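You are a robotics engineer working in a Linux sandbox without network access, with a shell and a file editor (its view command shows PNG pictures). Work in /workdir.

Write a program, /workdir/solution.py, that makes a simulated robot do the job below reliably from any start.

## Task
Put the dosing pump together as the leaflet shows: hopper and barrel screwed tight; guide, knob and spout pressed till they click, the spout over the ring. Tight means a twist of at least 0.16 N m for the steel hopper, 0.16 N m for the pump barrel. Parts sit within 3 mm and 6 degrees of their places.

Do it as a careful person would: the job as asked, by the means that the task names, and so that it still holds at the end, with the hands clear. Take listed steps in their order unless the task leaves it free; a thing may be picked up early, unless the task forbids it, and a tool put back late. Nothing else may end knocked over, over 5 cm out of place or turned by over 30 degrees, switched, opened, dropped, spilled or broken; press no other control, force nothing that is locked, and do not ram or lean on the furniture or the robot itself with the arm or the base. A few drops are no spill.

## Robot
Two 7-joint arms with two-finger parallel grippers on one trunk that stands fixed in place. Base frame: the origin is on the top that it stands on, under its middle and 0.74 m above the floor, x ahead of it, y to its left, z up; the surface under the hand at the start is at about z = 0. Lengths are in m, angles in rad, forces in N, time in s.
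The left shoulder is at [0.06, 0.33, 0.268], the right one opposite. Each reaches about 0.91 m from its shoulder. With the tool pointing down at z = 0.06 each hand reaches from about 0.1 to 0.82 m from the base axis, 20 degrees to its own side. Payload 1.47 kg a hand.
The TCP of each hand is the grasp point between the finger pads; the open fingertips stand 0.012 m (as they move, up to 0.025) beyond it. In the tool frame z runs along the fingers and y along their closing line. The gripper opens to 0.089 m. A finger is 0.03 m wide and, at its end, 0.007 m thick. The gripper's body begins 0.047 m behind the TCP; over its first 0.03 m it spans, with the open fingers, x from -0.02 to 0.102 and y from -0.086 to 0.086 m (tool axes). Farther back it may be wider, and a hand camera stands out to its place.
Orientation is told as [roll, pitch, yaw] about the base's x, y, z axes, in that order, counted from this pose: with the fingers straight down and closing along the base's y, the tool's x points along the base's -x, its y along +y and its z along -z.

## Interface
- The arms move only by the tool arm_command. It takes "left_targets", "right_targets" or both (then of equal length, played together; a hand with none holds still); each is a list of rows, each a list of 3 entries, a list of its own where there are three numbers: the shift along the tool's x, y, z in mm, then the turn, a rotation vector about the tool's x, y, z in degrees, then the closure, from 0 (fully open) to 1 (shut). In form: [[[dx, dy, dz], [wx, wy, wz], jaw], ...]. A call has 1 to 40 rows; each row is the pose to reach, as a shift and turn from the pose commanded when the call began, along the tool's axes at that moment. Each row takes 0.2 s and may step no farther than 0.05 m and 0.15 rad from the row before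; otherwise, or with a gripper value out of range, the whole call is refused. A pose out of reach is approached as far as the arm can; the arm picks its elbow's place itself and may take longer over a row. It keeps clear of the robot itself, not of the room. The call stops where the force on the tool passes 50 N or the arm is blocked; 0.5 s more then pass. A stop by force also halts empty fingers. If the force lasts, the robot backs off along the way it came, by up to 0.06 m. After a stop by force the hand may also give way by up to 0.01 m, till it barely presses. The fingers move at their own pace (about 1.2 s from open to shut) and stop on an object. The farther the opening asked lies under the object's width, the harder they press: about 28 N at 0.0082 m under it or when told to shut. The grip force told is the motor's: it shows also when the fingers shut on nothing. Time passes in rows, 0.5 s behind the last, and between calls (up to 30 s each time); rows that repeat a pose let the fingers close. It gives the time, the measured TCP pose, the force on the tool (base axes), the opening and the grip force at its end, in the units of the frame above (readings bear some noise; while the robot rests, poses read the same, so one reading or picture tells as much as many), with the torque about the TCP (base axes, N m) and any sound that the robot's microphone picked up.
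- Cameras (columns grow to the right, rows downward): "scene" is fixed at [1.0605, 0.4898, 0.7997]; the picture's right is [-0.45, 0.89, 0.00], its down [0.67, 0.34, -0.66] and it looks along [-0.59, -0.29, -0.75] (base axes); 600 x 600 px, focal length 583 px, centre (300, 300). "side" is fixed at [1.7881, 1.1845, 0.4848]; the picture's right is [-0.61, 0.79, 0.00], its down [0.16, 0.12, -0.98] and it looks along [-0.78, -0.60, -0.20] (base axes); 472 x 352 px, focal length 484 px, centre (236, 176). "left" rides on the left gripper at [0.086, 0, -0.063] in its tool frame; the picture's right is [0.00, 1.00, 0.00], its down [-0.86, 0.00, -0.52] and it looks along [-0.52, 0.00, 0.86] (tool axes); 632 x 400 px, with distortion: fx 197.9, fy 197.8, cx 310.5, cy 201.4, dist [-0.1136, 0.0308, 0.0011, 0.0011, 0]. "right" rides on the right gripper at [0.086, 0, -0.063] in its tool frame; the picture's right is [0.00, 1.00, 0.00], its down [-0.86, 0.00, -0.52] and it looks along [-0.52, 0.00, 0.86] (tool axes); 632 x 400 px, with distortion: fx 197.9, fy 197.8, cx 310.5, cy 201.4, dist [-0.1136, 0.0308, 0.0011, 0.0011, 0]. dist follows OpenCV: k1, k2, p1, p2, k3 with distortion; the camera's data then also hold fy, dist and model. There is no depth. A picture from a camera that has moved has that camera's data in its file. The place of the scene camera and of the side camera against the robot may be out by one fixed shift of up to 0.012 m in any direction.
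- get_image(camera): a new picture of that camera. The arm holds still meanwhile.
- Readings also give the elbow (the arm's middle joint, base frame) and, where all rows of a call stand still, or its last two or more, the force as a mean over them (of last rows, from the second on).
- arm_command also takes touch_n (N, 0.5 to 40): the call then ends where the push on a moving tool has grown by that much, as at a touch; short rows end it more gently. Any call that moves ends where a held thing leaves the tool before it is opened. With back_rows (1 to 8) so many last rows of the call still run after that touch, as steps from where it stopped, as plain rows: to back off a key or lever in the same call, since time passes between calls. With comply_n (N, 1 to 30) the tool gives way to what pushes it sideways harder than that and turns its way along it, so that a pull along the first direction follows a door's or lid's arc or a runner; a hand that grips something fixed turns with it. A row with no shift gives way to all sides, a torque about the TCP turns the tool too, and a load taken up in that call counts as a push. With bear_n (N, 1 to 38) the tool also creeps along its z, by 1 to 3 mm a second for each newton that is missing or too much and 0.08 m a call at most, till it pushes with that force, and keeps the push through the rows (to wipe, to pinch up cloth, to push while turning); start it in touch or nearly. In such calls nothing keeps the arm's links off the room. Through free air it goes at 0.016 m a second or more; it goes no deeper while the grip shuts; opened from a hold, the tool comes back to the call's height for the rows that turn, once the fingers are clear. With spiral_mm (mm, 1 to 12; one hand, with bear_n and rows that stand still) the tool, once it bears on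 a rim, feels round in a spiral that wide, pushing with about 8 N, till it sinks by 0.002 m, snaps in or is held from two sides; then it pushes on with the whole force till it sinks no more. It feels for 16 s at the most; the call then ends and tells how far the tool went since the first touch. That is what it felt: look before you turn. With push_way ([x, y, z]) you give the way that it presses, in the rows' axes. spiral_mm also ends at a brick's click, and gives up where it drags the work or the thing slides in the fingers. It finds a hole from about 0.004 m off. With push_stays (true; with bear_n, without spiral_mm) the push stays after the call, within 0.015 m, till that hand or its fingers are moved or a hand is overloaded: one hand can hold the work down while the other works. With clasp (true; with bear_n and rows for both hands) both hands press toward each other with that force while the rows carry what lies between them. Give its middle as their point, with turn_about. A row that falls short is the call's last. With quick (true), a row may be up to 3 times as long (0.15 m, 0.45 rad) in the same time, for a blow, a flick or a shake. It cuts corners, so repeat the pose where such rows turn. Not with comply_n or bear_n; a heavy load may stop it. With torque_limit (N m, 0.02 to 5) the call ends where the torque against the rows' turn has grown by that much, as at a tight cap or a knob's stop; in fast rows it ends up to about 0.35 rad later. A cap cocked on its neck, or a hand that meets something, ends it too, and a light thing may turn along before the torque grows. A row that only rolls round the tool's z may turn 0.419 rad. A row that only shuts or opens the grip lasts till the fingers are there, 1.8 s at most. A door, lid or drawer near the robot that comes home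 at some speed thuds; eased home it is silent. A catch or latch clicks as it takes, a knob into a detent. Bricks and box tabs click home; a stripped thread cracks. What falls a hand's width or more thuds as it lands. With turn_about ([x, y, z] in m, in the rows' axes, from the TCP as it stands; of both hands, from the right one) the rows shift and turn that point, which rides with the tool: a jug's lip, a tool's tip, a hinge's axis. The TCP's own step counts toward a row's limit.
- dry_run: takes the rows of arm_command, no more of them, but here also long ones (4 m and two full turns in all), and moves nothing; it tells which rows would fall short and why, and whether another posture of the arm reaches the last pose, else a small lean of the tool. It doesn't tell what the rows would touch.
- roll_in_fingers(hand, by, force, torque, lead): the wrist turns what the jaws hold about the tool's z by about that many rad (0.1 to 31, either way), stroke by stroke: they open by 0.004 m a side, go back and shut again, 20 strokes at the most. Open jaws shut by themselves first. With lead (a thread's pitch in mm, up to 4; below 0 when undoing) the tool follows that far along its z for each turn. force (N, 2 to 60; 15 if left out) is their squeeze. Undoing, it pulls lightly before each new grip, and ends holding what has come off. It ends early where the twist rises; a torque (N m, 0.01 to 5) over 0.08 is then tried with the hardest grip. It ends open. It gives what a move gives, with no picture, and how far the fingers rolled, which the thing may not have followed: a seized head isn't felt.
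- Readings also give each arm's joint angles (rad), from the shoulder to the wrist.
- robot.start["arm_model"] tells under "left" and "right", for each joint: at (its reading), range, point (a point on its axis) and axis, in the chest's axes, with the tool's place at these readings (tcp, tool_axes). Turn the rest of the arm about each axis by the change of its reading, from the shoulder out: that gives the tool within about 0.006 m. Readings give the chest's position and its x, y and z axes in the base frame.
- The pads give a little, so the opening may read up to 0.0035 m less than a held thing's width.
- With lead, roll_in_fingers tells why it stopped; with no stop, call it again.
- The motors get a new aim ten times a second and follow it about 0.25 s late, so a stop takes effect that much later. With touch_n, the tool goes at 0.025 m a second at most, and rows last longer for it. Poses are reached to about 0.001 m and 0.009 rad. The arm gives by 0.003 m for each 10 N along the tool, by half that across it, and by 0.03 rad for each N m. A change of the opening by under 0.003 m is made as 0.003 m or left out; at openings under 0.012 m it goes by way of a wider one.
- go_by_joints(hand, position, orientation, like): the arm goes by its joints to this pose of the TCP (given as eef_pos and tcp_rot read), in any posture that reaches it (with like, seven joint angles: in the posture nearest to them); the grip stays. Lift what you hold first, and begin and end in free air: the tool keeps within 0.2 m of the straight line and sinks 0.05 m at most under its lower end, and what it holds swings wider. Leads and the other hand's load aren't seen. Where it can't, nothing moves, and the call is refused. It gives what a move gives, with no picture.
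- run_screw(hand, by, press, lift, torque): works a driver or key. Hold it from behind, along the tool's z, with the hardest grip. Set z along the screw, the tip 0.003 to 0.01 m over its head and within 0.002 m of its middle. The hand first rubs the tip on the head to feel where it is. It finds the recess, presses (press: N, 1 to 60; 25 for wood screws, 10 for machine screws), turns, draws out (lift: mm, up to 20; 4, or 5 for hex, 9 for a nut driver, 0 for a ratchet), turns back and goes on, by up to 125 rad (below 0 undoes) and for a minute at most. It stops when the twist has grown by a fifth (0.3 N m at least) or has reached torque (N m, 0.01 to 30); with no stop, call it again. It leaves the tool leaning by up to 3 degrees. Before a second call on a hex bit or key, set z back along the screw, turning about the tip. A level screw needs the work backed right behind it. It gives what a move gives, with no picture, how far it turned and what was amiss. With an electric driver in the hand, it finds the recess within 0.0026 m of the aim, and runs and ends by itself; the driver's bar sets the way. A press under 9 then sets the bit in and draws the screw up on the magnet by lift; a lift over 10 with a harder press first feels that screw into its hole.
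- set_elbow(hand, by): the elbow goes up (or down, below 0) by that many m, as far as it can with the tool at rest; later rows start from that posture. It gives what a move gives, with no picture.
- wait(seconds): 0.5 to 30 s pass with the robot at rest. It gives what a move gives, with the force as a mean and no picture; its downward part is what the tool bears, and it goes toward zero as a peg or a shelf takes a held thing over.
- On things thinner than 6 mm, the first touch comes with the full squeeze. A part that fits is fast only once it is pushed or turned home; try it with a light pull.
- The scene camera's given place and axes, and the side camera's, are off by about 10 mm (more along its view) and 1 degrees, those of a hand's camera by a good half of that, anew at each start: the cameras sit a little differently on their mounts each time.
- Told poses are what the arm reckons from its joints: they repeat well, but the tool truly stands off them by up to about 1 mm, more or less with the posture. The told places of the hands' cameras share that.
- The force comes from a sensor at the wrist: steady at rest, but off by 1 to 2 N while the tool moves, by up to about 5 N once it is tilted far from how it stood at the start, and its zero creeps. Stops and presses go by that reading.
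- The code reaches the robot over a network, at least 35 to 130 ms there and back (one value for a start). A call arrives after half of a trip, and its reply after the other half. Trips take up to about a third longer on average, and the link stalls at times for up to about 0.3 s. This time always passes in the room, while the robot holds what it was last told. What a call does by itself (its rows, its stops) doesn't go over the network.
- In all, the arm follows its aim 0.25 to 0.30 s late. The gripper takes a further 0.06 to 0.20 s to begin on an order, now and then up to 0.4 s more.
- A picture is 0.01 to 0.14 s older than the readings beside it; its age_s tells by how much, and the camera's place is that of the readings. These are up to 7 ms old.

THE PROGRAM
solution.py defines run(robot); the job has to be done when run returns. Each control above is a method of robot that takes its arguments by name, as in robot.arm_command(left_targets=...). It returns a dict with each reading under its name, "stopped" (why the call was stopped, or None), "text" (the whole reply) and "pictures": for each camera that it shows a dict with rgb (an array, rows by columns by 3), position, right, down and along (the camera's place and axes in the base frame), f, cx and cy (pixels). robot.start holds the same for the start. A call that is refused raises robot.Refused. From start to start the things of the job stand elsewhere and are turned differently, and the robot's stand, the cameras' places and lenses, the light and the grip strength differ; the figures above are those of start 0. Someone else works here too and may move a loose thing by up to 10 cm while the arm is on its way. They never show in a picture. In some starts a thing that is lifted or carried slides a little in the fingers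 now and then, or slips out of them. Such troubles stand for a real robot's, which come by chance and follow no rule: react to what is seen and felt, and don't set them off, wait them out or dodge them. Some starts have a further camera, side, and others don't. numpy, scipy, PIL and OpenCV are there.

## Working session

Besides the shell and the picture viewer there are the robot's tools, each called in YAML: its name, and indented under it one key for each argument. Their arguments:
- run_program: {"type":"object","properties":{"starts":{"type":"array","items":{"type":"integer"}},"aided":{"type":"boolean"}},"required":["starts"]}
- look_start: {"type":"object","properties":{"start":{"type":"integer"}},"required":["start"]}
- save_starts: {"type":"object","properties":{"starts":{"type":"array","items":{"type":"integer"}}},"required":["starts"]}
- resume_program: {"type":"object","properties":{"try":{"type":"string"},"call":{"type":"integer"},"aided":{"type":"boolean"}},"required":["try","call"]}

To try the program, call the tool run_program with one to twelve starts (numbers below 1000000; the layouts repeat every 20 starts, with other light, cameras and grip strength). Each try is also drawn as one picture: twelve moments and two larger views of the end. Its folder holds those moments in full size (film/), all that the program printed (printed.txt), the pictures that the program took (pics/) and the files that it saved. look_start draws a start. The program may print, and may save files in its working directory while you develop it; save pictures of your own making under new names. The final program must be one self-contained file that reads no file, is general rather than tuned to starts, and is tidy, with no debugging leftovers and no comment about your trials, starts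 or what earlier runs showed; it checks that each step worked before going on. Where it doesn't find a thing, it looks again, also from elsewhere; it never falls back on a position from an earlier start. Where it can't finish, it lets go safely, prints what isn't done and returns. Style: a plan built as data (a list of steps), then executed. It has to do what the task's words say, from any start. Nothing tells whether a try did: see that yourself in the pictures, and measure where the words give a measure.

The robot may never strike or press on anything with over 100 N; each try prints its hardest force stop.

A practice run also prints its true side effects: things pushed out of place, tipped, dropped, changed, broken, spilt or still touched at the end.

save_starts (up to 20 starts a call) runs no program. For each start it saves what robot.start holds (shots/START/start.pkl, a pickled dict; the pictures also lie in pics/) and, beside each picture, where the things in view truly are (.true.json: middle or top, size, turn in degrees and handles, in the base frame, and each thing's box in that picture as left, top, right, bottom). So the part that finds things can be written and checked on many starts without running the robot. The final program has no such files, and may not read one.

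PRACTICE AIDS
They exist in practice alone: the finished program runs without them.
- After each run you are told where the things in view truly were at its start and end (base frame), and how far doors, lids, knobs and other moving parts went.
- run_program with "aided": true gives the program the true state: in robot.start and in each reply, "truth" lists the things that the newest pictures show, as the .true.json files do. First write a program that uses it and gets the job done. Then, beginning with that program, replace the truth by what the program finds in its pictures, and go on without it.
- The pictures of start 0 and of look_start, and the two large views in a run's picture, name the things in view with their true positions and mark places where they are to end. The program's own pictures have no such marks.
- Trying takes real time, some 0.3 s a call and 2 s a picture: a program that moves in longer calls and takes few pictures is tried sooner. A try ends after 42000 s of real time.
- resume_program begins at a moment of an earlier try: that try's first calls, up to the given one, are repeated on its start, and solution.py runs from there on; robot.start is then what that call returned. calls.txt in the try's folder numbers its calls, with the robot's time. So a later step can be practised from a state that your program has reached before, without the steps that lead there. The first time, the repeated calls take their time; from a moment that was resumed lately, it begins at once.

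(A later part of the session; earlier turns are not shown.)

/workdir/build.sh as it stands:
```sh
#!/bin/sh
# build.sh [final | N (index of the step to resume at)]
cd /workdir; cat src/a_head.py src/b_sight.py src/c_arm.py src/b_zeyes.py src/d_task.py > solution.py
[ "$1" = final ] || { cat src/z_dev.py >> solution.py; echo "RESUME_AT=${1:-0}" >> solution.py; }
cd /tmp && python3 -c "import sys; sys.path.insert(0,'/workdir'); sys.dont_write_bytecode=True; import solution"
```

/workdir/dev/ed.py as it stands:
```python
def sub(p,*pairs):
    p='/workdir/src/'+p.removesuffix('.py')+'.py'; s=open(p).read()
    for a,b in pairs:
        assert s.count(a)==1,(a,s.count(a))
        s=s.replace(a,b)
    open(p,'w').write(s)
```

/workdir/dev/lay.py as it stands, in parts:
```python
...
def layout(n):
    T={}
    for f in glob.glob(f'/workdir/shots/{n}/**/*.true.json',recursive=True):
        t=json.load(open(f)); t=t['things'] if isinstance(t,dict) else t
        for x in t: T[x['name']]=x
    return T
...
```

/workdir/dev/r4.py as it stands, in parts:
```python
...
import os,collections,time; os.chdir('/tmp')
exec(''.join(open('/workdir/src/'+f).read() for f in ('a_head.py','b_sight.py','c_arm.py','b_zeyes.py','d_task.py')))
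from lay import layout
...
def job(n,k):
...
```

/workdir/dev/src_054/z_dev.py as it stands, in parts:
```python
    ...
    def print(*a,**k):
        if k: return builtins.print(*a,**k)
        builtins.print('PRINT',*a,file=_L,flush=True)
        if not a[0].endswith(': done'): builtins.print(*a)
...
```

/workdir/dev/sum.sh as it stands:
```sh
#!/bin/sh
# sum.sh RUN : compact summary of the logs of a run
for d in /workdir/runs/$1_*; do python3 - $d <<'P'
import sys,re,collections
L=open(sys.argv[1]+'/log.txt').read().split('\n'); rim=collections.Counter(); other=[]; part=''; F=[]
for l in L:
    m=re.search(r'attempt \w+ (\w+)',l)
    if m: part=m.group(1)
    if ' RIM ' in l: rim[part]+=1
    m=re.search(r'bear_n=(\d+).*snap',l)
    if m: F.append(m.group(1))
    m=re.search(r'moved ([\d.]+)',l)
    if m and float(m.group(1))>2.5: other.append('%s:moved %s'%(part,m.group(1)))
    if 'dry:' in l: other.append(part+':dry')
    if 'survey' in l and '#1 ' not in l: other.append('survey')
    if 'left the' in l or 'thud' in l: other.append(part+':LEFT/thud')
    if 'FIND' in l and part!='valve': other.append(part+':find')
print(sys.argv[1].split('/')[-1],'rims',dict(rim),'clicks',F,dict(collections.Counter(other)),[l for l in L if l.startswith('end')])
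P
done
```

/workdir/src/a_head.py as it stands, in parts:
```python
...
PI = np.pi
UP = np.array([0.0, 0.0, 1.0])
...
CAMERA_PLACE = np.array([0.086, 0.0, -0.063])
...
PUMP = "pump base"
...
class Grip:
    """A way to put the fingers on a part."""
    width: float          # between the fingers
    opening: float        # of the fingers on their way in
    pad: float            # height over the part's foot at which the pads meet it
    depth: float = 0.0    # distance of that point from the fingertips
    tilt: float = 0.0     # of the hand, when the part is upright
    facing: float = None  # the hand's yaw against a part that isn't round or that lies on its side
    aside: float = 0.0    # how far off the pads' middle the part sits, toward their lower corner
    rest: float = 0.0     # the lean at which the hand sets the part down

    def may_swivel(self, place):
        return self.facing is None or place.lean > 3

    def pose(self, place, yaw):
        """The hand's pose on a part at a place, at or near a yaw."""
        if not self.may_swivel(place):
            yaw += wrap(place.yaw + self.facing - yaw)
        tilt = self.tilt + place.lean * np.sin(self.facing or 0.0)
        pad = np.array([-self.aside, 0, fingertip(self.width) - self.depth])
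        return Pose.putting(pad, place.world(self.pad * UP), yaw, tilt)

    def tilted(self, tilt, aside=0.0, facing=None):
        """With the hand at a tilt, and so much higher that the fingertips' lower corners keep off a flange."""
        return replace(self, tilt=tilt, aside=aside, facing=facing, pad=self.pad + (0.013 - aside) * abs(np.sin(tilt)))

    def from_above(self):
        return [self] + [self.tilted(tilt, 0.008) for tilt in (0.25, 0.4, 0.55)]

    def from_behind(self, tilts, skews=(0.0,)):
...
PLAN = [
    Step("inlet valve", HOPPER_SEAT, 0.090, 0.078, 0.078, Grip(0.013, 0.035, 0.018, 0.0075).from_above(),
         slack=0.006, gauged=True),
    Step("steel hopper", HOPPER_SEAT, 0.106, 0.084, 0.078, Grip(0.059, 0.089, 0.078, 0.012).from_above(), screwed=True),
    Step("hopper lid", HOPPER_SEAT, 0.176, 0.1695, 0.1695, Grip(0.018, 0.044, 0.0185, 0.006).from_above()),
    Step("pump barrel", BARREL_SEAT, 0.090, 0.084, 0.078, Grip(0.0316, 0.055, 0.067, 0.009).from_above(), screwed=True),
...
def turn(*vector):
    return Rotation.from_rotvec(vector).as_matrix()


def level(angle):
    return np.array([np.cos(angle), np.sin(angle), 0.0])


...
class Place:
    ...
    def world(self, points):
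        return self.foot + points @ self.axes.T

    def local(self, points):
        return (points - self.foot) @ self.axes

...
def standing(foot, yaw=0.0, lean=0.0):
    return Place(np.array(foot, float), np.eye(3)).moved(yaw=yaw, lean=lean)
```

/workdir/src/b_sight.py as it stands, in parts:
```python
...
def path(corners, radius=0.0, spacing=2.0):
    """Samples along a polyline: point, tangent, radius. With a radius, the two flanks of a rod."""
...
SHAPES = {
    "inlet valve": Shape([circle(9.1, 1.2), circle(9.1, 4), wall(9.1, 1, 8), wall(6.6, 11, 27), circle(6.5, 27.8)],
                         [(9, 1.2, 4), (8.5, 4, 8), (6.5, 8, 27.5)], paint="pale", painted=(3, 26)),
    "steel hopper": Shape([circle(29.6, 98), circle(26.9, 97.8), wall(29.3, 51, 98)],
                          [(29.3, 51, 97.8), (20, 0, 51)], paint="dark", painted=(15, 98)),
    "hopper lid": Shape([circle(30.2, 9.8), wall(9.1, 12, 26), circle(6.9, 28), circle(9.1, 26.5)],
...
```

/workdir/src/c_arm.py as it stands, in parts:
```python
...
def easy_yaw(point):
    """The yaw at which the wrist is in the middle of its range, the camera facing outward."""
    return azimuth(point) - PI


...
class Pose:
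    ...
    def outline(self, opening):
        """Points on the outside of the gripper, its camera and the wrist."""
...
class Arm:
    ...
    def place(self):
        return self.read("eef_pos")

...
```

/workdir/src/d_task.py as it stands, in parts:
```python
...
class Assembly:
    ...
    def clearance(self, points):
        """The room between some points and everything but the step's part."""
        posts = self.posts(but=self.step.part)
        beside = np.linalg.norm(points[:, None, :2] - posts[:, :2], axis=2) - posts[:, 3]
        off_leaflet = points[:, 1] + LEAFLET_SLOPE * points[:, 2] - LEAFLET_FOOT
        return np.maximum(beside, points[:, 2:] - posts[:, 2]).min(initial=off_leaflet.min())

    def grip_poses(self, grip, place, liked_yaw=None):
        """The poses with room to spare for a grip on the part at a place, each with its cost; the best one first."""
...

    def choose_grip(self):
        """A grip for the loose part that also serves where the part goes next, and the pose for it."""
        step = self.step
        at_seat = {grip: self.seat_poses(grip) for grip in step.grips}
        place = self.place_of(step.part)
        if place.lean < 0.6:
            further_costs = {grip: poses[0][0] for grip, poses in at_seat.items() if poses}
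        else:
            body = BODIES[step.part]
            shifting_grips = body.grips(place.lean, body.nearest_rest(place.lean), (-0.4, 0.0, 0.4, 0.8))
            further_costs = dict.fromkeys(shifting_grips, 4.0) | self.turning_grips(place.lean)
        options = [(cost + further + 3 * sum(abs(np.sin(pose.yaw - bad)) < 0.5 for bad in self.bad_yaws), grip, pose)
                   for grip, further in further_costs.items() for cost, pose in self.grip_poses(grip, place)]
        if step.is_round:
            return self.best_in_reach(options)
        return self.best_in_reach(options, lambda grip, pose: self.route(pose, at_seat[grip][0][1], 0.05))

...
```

```bash
cd /workdir; cp -r src dev/src_055; python - <<'E'
import sys; sys.path.insert(0,'dev')
from ed import sub
sub('a_head.py',
("""how far off the pads' middle the part sits, toward their lower corner""","""how far off the pads' middle the part sits, away from the camera"""),
("""        return replace(self, tilt=tilt, aside=aside, facing=facing, pad=self.pad + (0.013 - aside) * abs(np.sin(tilt)))

    def from_above(self):
        return [self] + [self.tilted(tilt, 0.008) for tilt in (0.25, 0.4, 0.55)]
""","""        rise = 0.013 * abs(np.sin(tilt)) - aside * np.sin(tilt)
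        return replace(self, tilt=tilt, aside=aside, facing=facing, pad=self.pad + rise)

    def from_above(self, more_tilts=()):
        return [self] + [self.tilted(tilt, 0.008) for tilt in (0.25, 0.4, 0.55, *more_tilts)]
"""),
("Grip(0.013, 0.035, 0.018, 0.0075).from_above(),","Grip(0.013, 0.035, 0.018, 0.0075).from_above((-0.2, -0.35)),"))
sub('d_task.py',
("""    def choose_grip(self):
""","""    def is_hidden(self, place, pose):
        \"\"\"Whether something stands between the part at a place and the camera, just over a pose.\"\"\"
        camera = pose.place + 0.04 * UP + pose.axes @ CAMERA_PLACE
        return self.clearance(np.linspace(camera, place.world(SHAPES[self.step.part].top / 2 * UP), 30)) < 0.003

    def choose_grip(self):
"""),
("""        options = [(cost + further + 3 * sum(abs(np.sin(pose.yaw - bad)) < 0.5 for bad in self.bad_yaws), grip, pose)
                   for grip, further in further_costs.items() for cost, pose in self.grip_poses(grip, place)]
""","""
        def drawbacks(pose):
            return self.is_hidden(place, pose) + sum(abs(np.sin(pose.yaw - bad)) < 0.5 for bad in self.bad_yaws)

        options = [(cost + further + 3 * drawbacks(pose), grip, pose)
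                   for grip, further in further_costs.items() for cost, pose in self.grip_poses(grip, place)]
"""))
E
cat dev/ed.py; cat > dev/r5.py <<'E'
"""offline: grips for a valve crowded against the hopper / anywhere"""
import sys; sys.path.insert(0,'/workdir/dev'); sys.dont_write_bytecode=True
from r4 import *
rng=np.random.default_rng(1); R=[]
for n in range(20):
    if n==9: continue
    j=job(n,0); h=j.places['steel hopper'].foot; v0=j.places['inlet valve'].foot; l=j.places['hopper lid'].foot
    g,p=j.choose_grip(); out=['%d: first t%.2f s%.1f |'%(n,g.tilt,p.yaw-easy_yaw(p.place))]
    for gap in (.004,.007,.012,.02,.03):
        for _ in range(1000):
            c=h+(gap+.0385)*level(rng.uniform(0,7))
            if np.linalg.norm(c-v0)<.105 and np.linalg.norm(c-l)>.043: break
        else: continue
        j.places['inlet valve']=standing(c)
        try:
            g,p=j.choose_grip(); room=j.clearance(p.outline(g.opening)); hid=j.is_hidden(standing(c),p)
            out.append('g%d t%.2f s%.1f r%.0f%s'%(1000*gap,g.tilt,p.yaw-easy_yaw(p.place),1000*room,' HID'*int(hid)))
        except Trouble: out.append('g%d NONE'%(1000*gap))
    print(' ; '.join(out))
j=job(0,0); j.places['inlet valve']=standing([.798,.249,.004]); g,p=j.choose_grip(); print(g,p,p.yaw-easy_yaw(p.place),j.clearance(p.outline(g.opening)),p.leeway)
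E
python dev/r5.py
```

```text
def sub(p,*pairs):
    p='/workdir/src/'+p.removesuffix('.py')+'.py'; s=open(p).read()
    for a,b in pairs:
        assert s.count(a)==1,(a,s.count(a))
        s=s.replace(a,b)
    open(p,'w').write(s)
0: first t0.00 s0.0 | ; g4 t-0.20 s2.2 r10 ; g7 t-0.20 s2.4 r15 ; g12 t-0.20 s2.4 r15 ; g20 NONE ; g30 t0.40 s-0.2 r2
1: first t0.00 s0.0 | ; g4 t-0.20 s2.2 r11 ; g7 t-0.20 s2.2 r11 ; g12 t0.00 s1.8 r9 ; g20 t0.25 s1.2 r7 ; g30 t0.00 s1.4 r7
2: first t0.00 s0.0 | ; g4 t-0.20 s2.0 r9 ; g7 t-0.35 s2.0 r6 ; g12 t-0.20 s2.8 r19 ; g20 t0.00 s2.6 r14 ; g30 t0.00 s2.6 r20
3: first t0.00 s0.0 | ; g4 t-0.20 s2.0 r10 ; g7 t-0.20 s2.6 r15 ; g12 t0.40 s1.2 r6 ; g20 t0.25 s1.4 r8 ; g30 t0.00 s1.2 r6
4: first t0.00 s0.0 | ; g4 t-0.35 s2.0 r8 ; g7 t-0.20 s2.8 r13 ; g12 t-0.20 s2.8 r18 ; g20 t0.55 s1.2 r9 ; g30 t0.40 s-1.4 r10
5: first t0.00 s0.0 | ; g4 t-0.20 s2.4 r12 ; g7 t-0.20 s2.4 r13 ; g12 t-0.20 s2.6 r9 ; g20 t-0.20 s2.8 r21 ; g30 t0.40 s0.0 r6
6: first t0.00 s0.0 | ; g4 t-0.20 s2.2 r10 ; g7 t0.00 s2.6 r8 ; g12 t0.00 s2.8 r9 ; g20 t0.00 s2.4 r9 ; g30 t0.00 s1.4 r5
7: first t0.00 s0.0 | ; g4 t-0.20 s2.2 r11 ; g7 t-0.20 s2.4 r4 ; g12 t-0.20 s2.6 r17 ; g20 t0.00 s2.8 r19 ; g30 t0.00 s2.6 r22
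8: first t0.00 s0.0 | ; g4 t-0.20 s2.0 r9 ; g7 t0.00 s2.0 r8 ; g12 t-0.20 s2.6 r16 ; g20 t0.00 s1.8 r9 ; g30 t0.00 s-2.6 r17
10: first t0.00 s0.0 | ; g4 t-0.20 s2.4 r11 ; g7 t-0.20 s2.4 r13 ; g12 t-0.20 s2.4 r17 ; g20 t-0.20 s2.2 r18 ; g30 t0.40 s-0.2 r6
11: first t0.00 s0.0 | ; g4 t-0.35 s2.0 r10 ; g7 t-0.20 s2.8 r14 ; g12 t-0.35 s2.0 r2 ; g20 t0.55 s-1.2 r11 ; g30 t0.40 s-1.4 r8
12: first t0.00 s0.0 | ; g4 t-0.35 s2.0 r8 ; g7 t-0.20 s2.0 r5 ; g12 t-0.20 s2.4 r10 ; g20 t0.00 s2.8 r20 ; g30 t0.00 s2.4 r19
13: first t0.00 s0.0 | ; g4 t-0.20 s2.6 r12 ; g7 t-0.20 s2.6 r14 ; g12 t-0.20 s2.8 r18 ; g20 t0.55 s-1.0 r4 ; g30 t-0.20 s2.2 r20
14: first t0.00 s0.0 | ; g4 t-0.20 s2.0 r7 ; g7 t-0.20 s1.8 r10 ; g12 t-0.20 s1.8 r6 ; g20 t0.00 s1.6 r9 ; g30 t-0.20 s1.4 r8
15: first t0.00 s0.0 | ; g4 t-0.20 s2.6 r13 ; g7 t-0.20 s2.6 r8 ; g12 NONE ; g20 t-0.20 s2.6 r19 ; g30 t0.55 s-1.2 r3
16: first t0.00 s0.0 | ; g4 t-0.20 s2.2 r11 ; g7 t-0.20 s2.6 r14 ; g12 t-0.20 s2.8 r17 ; g20 t0.55 s-1.0 r9 ; g30 t0.25 s1.4 r7
17: first t0.00 s0.0 | ; g4 t-0.20 s2.8 r12 ; g7 t-0.20 s2.8 r9 ; g12 t-0.35 s2.0 r13 ; g20 t-0.35 s1.8 r8 ; g30 t-0.35 s1.6 r12
18: first t0.00 s0.0 | ; g4 t-0.20 s2.2 r9 ; g7 t-0.20 s1.8 r12 ; g12 t-0.20 s2.6 r18 ; g20 t0.00 s2.8 r19 ; g30 t0.00 s1.8 r8
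19: first t0.00 s0.0 | ; g4 t-0.20 s2.4 r9 ; g7 t-0.20 s2.6 r11 ; g12 t0.00 s2.4 r9 ; g20 t0.00 s1.8 r7 ; g30 t0.00 s2.6 r19
Grip(width=0.013, opening=0.035, pad=np.float64(0.022172055946696283), depth=0.0075, tilt=-0.2, facing=None, aside=0.008, rest=0.0) Pose(place=array([0.79238342, 0.25881217, 0.04167815]), yaw=np.float64(-1.050911187477693), tilt=np.float64(-0.2)) 2.1875773015099167 0.009117408412931426 0.012942623033048939
```

```bash
cd /workdir; cat > dev/r6.py <<'E'
"""offline: grips for a part moved by 5-10 cm within its tray"""
import sys; sys.path.insert(0,'/workdir/dev'); sys.dont_write_bytecode=True
from r4 import *
RAD={'inlet valve':9,'steel hopper':29.5,'hopper lid':30,'pump barrel':22,'pump piston':17,'rod guide':19.5,'piston knob':15,'filling spout':28}
def tray(j,k):
    if k<3:
        h,l=(j.first_places[x].foot for x in ('steel hopper','hopper lid')); 
        # hopper at (-.03,.055), valve at (.045,-.065) in the tray's frame
        v=j.first_places['inlet valve'].foot; yaw=np.arctan2(*(v-h)[1::-1])-np.arctan2(-.12,.075)
        return standing(h-turn(0,0,yaw)@[-.03,.055,0],yaw)
    return None
def sample(j,k,n,rng):
    t=tray(j,k)
    if t is None:
        T=layout(n)['washed pump tray']; t=standing([*T['centre'][:2],0],np.radians(T['yaw']))
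    part=j.step.part; v0=j.first_places[part].foot; r=RAD[part]/1000
    for _ in range(3000):
        c=v0+rng.uniform(.05,.1)*level(rng.uniform(0,2*PI)); q=t.local(c)
        if abs(q[0])<.083-r and abs(q[1])<.108-r and all(np.linalg.norm((c-p.foot)[:2])>r+RAD[o]/1000+.004 for o,p in j.places.items() if o not in (part,PUMP)): return c
if __name__=='__main__':
  rng=np.random.default_rng(1)
  for k in map(int,sys.argv[1]):
    R=[];bad=[]
    for n in range(20):
        if n==9: continue
        j=job(n,k); part=j.step.part
        for _ in range(int(sys.argv[2])):
            c=sample(j,k,n,rng)
            if c is None: continue
            j.places[part]=standing(c)
            try:
                g,p=j.choose_grip(); room=j.clearance(p.outline(g.opening)); hid=j.is_hidden(standing(c),p)
            except Trouble: room,hid=-1,False
            R.append((room,hid))
            if room<.005 or hid: bad.append((n,(1000*c[:2]).round().tolist(),round(1000*room),bool(hid)))
    R=np.array(R); print(PLAN[k].part,len(R),'none %.2f  <5mm %.2f  <8mm %.2f hidden %.2f'%((R[:,0]<0).mean(),(R[:,0]<.005).mean(),(R[:,0]<.008).mean(),R[:,1].mean()),bad[:12],flush=True)
E
time python dev/r6.py 012356 10
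```

```text
inlet valve 190 none 0.01  <5mm 0.13  <8mm 0.21 hidden 0.00 [(0, [803.0, 268.0], 4, False), (0, [814.0, 263.0], 4, False), (1, [750.0, 251.0], 3, False), (1, [746.0, 252.0], 5, False), (2, [767.0, 243.0], 5, False), (2, [759.0, 244.0], 3, False), (3, [761.0, 248.0], 4, False), (3, [776.0, 226.0], 3, False), (3, [805.0, 322.0], 5, False), (5, [788.0, 244.0], 4, False), (5, [789.0, 237.0], 4, False), (7, [780.0, 268.0], 5, False)]
steel hopper 190 none 0.00  <5mm 0.00  <8mm 0.00 hidden 0.00 []
hopper lid 190 none 0.00  <5mm 0.00  <8mm 0.00 hidden 0.00 []
pump barrel 190 none 0.00  <5mm 0.00  <8mm 0.00 hidden 0.00 []
rod guide 190 none 0.00  <5mm 0.00  <8mm 0.00 hidden 0.00 []
piston knob 190 none 0.00  <5mm 0.01  <8mm 0.04 hidden 0.01 [(5, [249.0, 306.0], 18, True), (7, [286.0, 319.0], 3, False)]
real	1m16.830s
user	1m16.846s
sys	0m0.100s
```

```bash
cd /workdir; head -20 dev/r3.py; python dev/r3.py > /tmp/r3.new 2>&1; diff /tmp/r3.after /tmp/r3.new | head -40; ./build.sh; python -m pyflakes solution.py 2>/dev/null | head
```

```text
import sys; sys.path.insert(0,'/workdir/dev'); sys.dont_write_bytecode=True
import os; os.chdir('/tmp')
exec(''.join(open('/workdir/src/'+f).read() for f in ('a_head.py','b_sight.py','c_arm.py','b_zeyes.py','d_task.py')))
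from lay import layout
class A:
    aim=Pose(np.array([.4,.3,.3]),3.,0.)
    def can_go(s,*a): return True
for n in range(20):
    if n==9: continue
    T=layout(n); j=Assembly(A()); out=[]
    for name,th in j.things.items():
        t=T['dosing pump base' if name==PUMP else name]; c=np.array(t['centre'][:2]); y=np.radians(t['yaw'])
        if 'spout' in name: c=c-.023*level(y-PI/2)[:2]
        j.places[name]=standing([*c,th.stances[0].foot[2]],y)
    for st in PLAN:
        j.step=st
        try:
            g,p=j.choose_grip(); sp=j.seat_poses(g)[0][1]
            out.append('%s t%.2f L%.0f/%.0f r%.0f'%(st.part.split()[1][:4],g.tilt,1000*p.leeway,1000*sp.leeway,1000*min(j.clearance(p.outline(g.opening)),j.clearance(sp.outline(g.width+RELEASE)))))
        except Trouble as e: out.append(st.part+' FAIL')
```

run_program:
  starts: [80]
  aided: true

```text
start 80: the program ran to its end; ended at 720 s after 426 calls; force stops 0; side effects: none; picture: runs/056_start80/film.png
truly, at the start (base frame, m): dosing pump base middle [0.517, 0.175, 0.045], turned 13.0 degrees; inlet valve middle [0.754, 0.334, 0.018], turned 174.0 degrees; pump piston middle [0.325, 0.17, 0.056], turned 180.0 degrees; hopper lid middle [0.832, 0.311, 0.018], turned 174.0 degrees; steel hopper middle [0.816, 0.207, 0.053], turned 174.0 degrees; pump barrel middle [0.245, 0.17, 0.042], turned 180.0 degrees; rod guide middle [0.327, 0.235, 0.012], turned 180.0 degrees; piston knob middle [0.327, 0.302, 0.016], turned 180.0 degrees; filling spout middle [0.25, 0.298, 0.052], turned 180.0 degrees; dosing pump leaflet middle [0.645, -0.049, 0.133], turned 170.0 degrees; washed pump tray middle [0.285, 0.23, 0.02], turned 180.0 degrees
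truly, at the end (base frame, m): dosing pump base middle [0.517, 0.175, 0.045], turned 13.0 degrees; inlet valve middle [0.452, 0.179, 0.092], turned 149.0 degrees; pump piston middle [0.52, 0.196, 0.13], turned -136.0 degrees; hopper lid middle [0.452, 0.181, 0.183], turned 152.0 degrees; steel hopper middle [0.452, 0.18, 0.127], turned 172.0 degrees; pump barrel middle [0.52, 0.196, 0.116], turned -118.0 degrees; rod guide middle [0.52, 0.196, 0.152], turned -100.0 degrees; piston knob middle [0.52, 0.196, 0.186], turned -162.0 degrees; filling spout middle [0.581, 0.188, 0.091], turned 13.0 degrees; washed hopper tray middle [0.792, 0.265, 0.006], turned 174.0 degrees; dosing pump leaflet middle [0.645, -0.049, 0.133], turned 170.0 degrees; washed pump tray middle [0.285, 0.23, 0.02], turned 180.0 degrees
```

```bash
cd /workdir; sed -n 34,80p runs/056_start80/log.txt | cut -c1-220; dev/sum.sh 056
```

```text
     follow 1 [753.4, 334.0, 4.0] y0.0 share 0.34
     FIND [753.3, 334.0, 4.0] y0.0 lean 0 share 0.34
    spot inlet valve pic 10 moved 0.3 TRUE [754.0, 334.0] y174.0 t0 z[4.0, 32.0]
     follow 1 [753.5, 333.5, 4.0] y0.0 share 0.45
     follow 2 [753.3, 333.8, 4.0] y0.0 share 0.39
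    spot inlet valve pic 11 moved 0.2 TRUE [754.0, 334.0] y174.0 t0 z[4.0, 32.0]
#25 take 
   #30 t76 touch_=6 p [753.6, 333.7, 38.9] rot [0.0, 0.0, -3.13] F [0.1, -0.3, 0.0] Tz 0.02 w35.2   
    weight 0.30 TRUE [754.0, 334.0] y174.0 t1 z[34.0, 62.0]
#32 carry 
     follow 1 [516.3, 174.8, 0.0] y13.5 share 0.45
    spot pump base pic 12 moved 0.3 TRUE [517.0, 175.0] y13.0 t0 z[0.0, 90.0]
     follow 1 [515.3, 174.7, 0.0] y13.4 share 0.58
     follow 2 [515.5, 174.7, 0.0] y13.4 share 0.50
    spot pump base pic 13 moved 0.8 TRUE [517.0, 175.0] y13.0 t0 z[0.0, 90.0]
#42 lower 
   #44 t100 touch_=3 p [450.8, 179.6, 118.7] rot [0.0, 0.01, 2.78] F [0.2, -0.2, 0.0] Tz 0.01 w12.7 foot [450.7, 179.6, 83.7]  
   #45 t102 touch_=3 p [450.9, 179.5, 115.4] rot [0.0, 0.01, 2.78] F [0.1, -0.4, 0.7] Tz 0.01 w12.7 foot [450.8, 179.5, 80.4] w 4 (left hand): the force on the too 
    DOWN inlet valve [450.8, 179.5, 80.4] seat [450.5, 179.7, 78.0] TRUE [451.0, 179.0] y150.0 t0 z[79.0, 107.0]
#47 inspect 
     follow 1 [515.7, 174.5, 0.0] y13.4 share 0.61
    spot pump base pic 14 moved 0.3 TRUE [517.0, 175.0] y13.0 t0 z[0.0, 90.0]
     rise 0.9 share 0.45 TRUE [452.0, 179.0] y149.0 t0 z[78.0, 106.0]
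PRINT inlet valve: done
#48 attempt steel hopper
    grip tilt 0.40 None world 0.40 w59 rest 0.00 swivel 0.00
    elbow [0.28, 0.33, 0.47] [-0.05, 0.65, 0.27, 1.51, -0.26, 0.62, 0.15]
     follow 1 [815.0, 206.6, 4.0] y0.0 share 0.83
    spot steel hopper pic 15 moved 0.4 TRUE [816.0, 207.0] y174.0 t0 z[4.0, 102.0]
     follow 1 [815.2, 206.4, 4.0] y0.0 share 0.64
     follow 2 [815.1, 206.5, 4.0] y-0.0 share 0.74
    spot steel hopper pic 16 moved 0.1 TRUE [816.0, 207.0] y174.0 t0 z[4.0, 102.0]
#54 take 
   #56 t114 touch_=6 p [819.3, 206.0, 95.3] rot [-0.0, 0.4, 2.98] F [0.0, -0.4, 0.0] Tz 0.02 w88.7   
    weight 2.70 TRUE [816.0, 207.0] y174.0 t0 z[33.0, 132.0]
#58 carry 
     rise -0.3 share 0.49 TRUE [391.0, 203.0] y163.0 t0 z[224.0, 322.0]
     follow 1 [516.2, 175.2, 0.0] y13.5 share 0.47
    spot pump base pic 17 moved 1.1 TRUE [517.0, 175.0] y13.0 t0 z[0.0, 90.0]
     rise -0.4 share 0.54 TRUE [453.0, 180.0] y165.0 t0 z[117.0, 215.0]
     follow 1 [516.1, 175.1, 0.0] y13.3 share 0.56
     follow 2 [516.2, 175.1, 0.0] y13.4 share 0.50
    spot pump base pic 18 moved 0.3 TRUE [517.0, 175.0] y13.0 t0 z[0.0, 90.0]
#66 lower 
   #68 t138 touch_=3 p [455.0, 178.6, 176.6] rot [0.0, 0.4, 2.77] F [0.0, -0.5, -2.3] Tz 0.01 w58.3 foot [451.2, 179.9, 84.7] w 8 (left hand): the force on the too 
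    DOWN steel hopper [451.2, 179.9, 84.7] seat [451.2, 180.2, 84.0] TRUE [452.0, 180.0] y166.0 t0 z[84.0, 182.0]
#70 screw 
056_start80 rims {'guide': 4, 'spout': 7} clicks ['31', '25', '18'] {} ['end calls 426 t 720.0 cpu 74']
```

View /workdir/runs/056_start80/film.png

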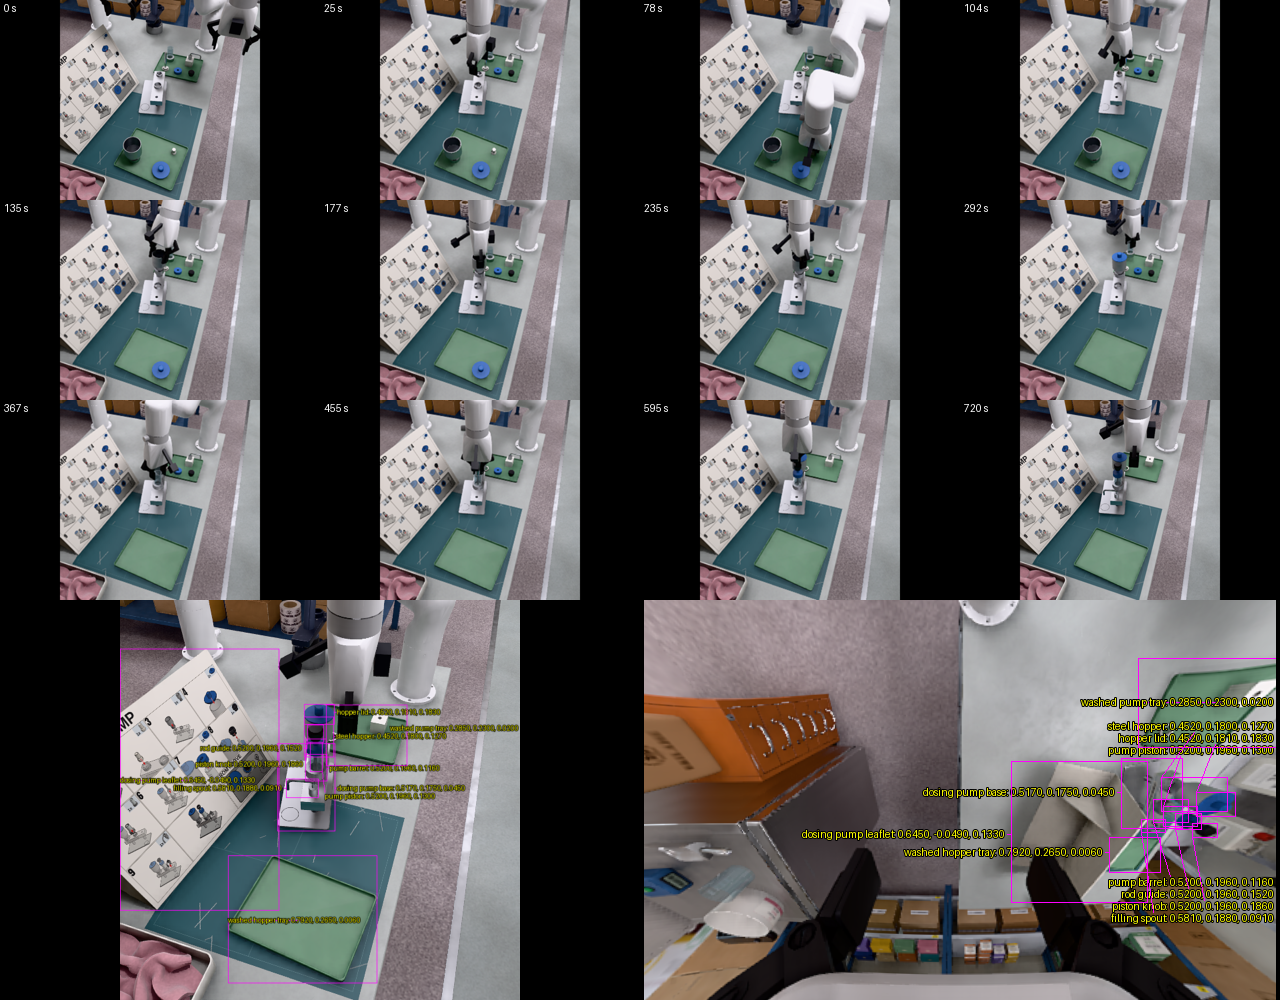

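```bash
cd /workdir; ./build.sh 0; sed -n 22,30p runs/055_start80/calls.txt
```

```text
22 65.7 s set_elbow
23 65.7 s get_image
24 68.4 s arm_command
25 68.4 s get_image
26 70.7 s arm_command
27 75.7 s arm_command
28 76.5 s arm_command
29 76.6 s get_image
30 80.0 s arm_command
```

resume_program:
  try: "055_start80"
  call: 26
  aided: true

```text
start 80: the program ran to its end; ended at 794 s after 433 calls; force stops 0; side effects: none; picture: runs/057_start80/film.png
truly, at the start (base frame, m): dosing pump base middle [0.517, 0.175, 0.045], turned 13.0 degrees; inlet valve middle [0.754, 0.334, 0.018], turned 174.0 degrees; pump piston middle [0.325, 0.17, 0.056], turned 180.0 degrees; hopper lid middle [0.832, 0.311, 0.018], turned 174.0 degrees; steel hopper middle [0.816, 0.207, 0.053], turned 174.0 degrees; pump barrel middle [0.245, 0.17, 0.042], turned 180.0 degrees; rod guide middle [0.327, 0.235, 0.012], turned 180.0 degrees; piston knob middle [0.327, 0.302, 0.016], turned 180.0 degrees; filling spout middle [0.25, 0.298, 0.052], turned 180.0 degrees; dosing pump leaflet middle [0.645, -0.049, 0.133], turned 170.0 degrees; washed pump tray middle [0.285, 0.23, 0.02], turned 180.0 degrees
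truly, at the end (base frame, m): dosing pump base middle [0.517, 0.175, 0.045], turned 13.0 degrees; inlet valve middle [0.452, 0.181, 0.092], turned 176.0 degrees; pump piston middle [0.52, 0.197, 0.13], turned -134.0 degrees; hopper lid middle [0.452, 0.181, 0.183], turned 155.0 degrees; steel hopper middle [0.452, 0.18, 0.127], turned 175.0 degrees; pump barrel middle [0.52, 0.196, 0.116], turned -119.0 degrees; rod guide middle [0.52, 0.196, 0.152], turned -96.0 degrees; piston knob middle [0.52, 0.197, 0.186], turned -159.0 degrees; filling spout middle [0.581, 0.187, 0.091], turned 12.0 degrees; washed hopper tray middle [0.792, 0.265, 0.006], turned 174.0 degrees; dosing pump leaflet middle [0.645, -0.049, 0.133], turned 170.0 degrees; washed pump tray middle [0.285, 0.23, 0.02], turned -180.0 degrees
```

```bash
cd /workdir; sed -n 30,75p runs/057_start80/log.txt | cut -c1-220; dev/sum.sh 057; grep -n "PRINT" runs/057_start80/log.txt
```

```text
     follow 9 [250.0, 275.2, 24.5] y179.2 share 0.65
     follow 9 [516.4, 175.1, 0.0] y13.4 share 0.61
    grip tilt -0.20 None world -0.20 w13 rest 0.00 swivel 2.19
    elbow [0.34, 0.31, 0.36] [0.12, 1.07, -0.18, 0.75, 0.35, 1.24, 2.03]
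     follow 1 [797.1, 249.0, 4.0] y0.0 share 0.66
    spot inlet valve pic 10 moved 0.6 TRUE [798.0, 249.0] y-43.0 t0 z[4.0, 32.0]
     follow 1 [796.1, 251.4, 4.0] y0.0 share 0.60
     follow 2 [796.9, 249.6, 4.0] y0.0 share 0.61
    spot inlet valve pic 11 moved 0.7 TRUE [798.0, 249.0] y-43.0 t0 z[4.0, 32.0]
#25 take 
   #31 t144 touch_=6 p [791.7, 259.7, 40.7] rot [-0.0, -0.2, -1.05] F [-0.1, -0.4, 0.0] Tz 0.01 w35.2   
    weight 0.70 TRUE [798.0, 249.0] y-43.0 t1 z[34.0, 62.0]
#33 carry 
     follow 1 [516.7, 175.0, 0.0] y13.4 share 0.50
    spot pump base pic 12 moved 0.4 TRUE [517.0, 175.0] y13.0 t0 z[0.0, 90.0]
     follow 1 [516.3, 174.9, 0.0] y13.5 share 0.59
     follow 2 [516.4, 174.9, 0.0] y13.5 share 0.55
    spot pump base pic 13 moved 0.5 TRUE [517.0, 175.0] y13.0 t0 z[0.0, 90.0]
#41 lower 
   #43 t168 touch_=3 p [462.9, 175.7, 121.9] rot [0.0, -0.2, 2.77] F [0.7, -0.4, 0.0] Tz 0.01 w12.7 foot [452.2, 179.8, 84.4]  
   #44 t169 touch_=3 p [463.1, 175.2, 115.7] rot [0.0, -0.2, 2.77] F [-0.2, -0.4, 0.6] Tz 0.00 w12.7 foot [452.3, 179.4, 78.2] w 5 (left hand): the force on the too 
    DOWN inlet valve [452.3, 179.4, 78.2] seat [451.5, 179.9, 78.0] TRUE [451.0, 180.0] y176.0 t0 z[78.0, 106.0]
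#46 inspect 
     follow 1 [516.2, 174.8, 0.0] y13.4 share 0.62
    spot pump base pic 14 moved 0.4 TRUE [517.0, 175.0] y13.0 t0 z[0.0, 90.0]
     rise 0.7 share 0.47 TRUE [451.0, 180.0] y176.0 t0 z[78.0, 106.0]
PRINT inlet valve: done
#47 attempt steel hopper
    grip tilt 0.40 None world 0.40 w59 rest 0.00 swivel 0.00
    elbow [0.27, 0.3, 0.48] [0.16, 0.63, -0.0, 1.52, 0.0, 0.6, -0.0]
     follow 1 [815.4, 206.9, 4.0] y0.0 share 0.76
    spot steel hopper pic 15 moved 0.4 TRUE [816.0, 207.0] y174.0 t0 z[4.0, 102.0]
     follow 1 [815.4, 206.4, 4.0] y0.0 share 0.62
     follow 2 [815.3, 206.6, 4.0] y-0.0 share 0.67
    spot steel hopper pic 16 moved 0.3 TRUE [816.0, 207.0] y174.0 t0 z[4.0, 102.0]
#53 take 
   #59 t186 touch_=6 p [818.7, 206.1, 95.5] rot [0.0, 0.39, 2.98] F [0.2, -0.5, 0.4] Tz 0.01 w88.7   
    weight 2.00 TRUE [816.0, 207.0] y174.0 t0 z[33.0, 132.0]
#61 carry 
     rise -2.5 share 0.43 TRUE [394.0, 204.0] y167.0 t1 z[226.0, 325.0]
     follow 1 [517.0, 175.8, 0.0] y13.4 share 0.43
    spot pump base pic 17 moved 1.3 TRUE [517.0, 175.0] y13.0 t0 z[0.0, 90.0]
     rise -2.4 share 0.53 TRUE [454.0, 182.0] y167.0 t1 z[121.0, 220.0]
     follow 1 [516.4, 175.3, 0.0] y13.3 share 0.54
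     follow 2 [516.5, 175.5, 0.0] y13.3 share 0.46
    spot pump base pic 18 moved 0.7 TRUE [517.0, 175.0] y13.0 t0 z[0.0, 90.0]
057_start80 rims {'guide': 9, 'spout': 3} clicks ['31', '25', '18'] {} ['end calls 433 t 794.4 cpu 66']
56:PRINT inlet valve: done
98:PRINT steel hopper: done
125:PRINT hopper lid: done
168:PRINT pump barrel: done
194:PRINT pump piston: done
262:PRINT rod guide: done
299:PRINT piston knob: done
343:PRINT filling spout: done
```

```bash
cd /workdir; ./build.sh final; cp -r src dev/src_057; python -m py_compile solution.py && wc -l solution.py; awk 'length>120' solution.py | wc -l; grep -n "open(\|truth\|_log\|RESUME" solution.py
```

```text
1549 solution.py
0
```

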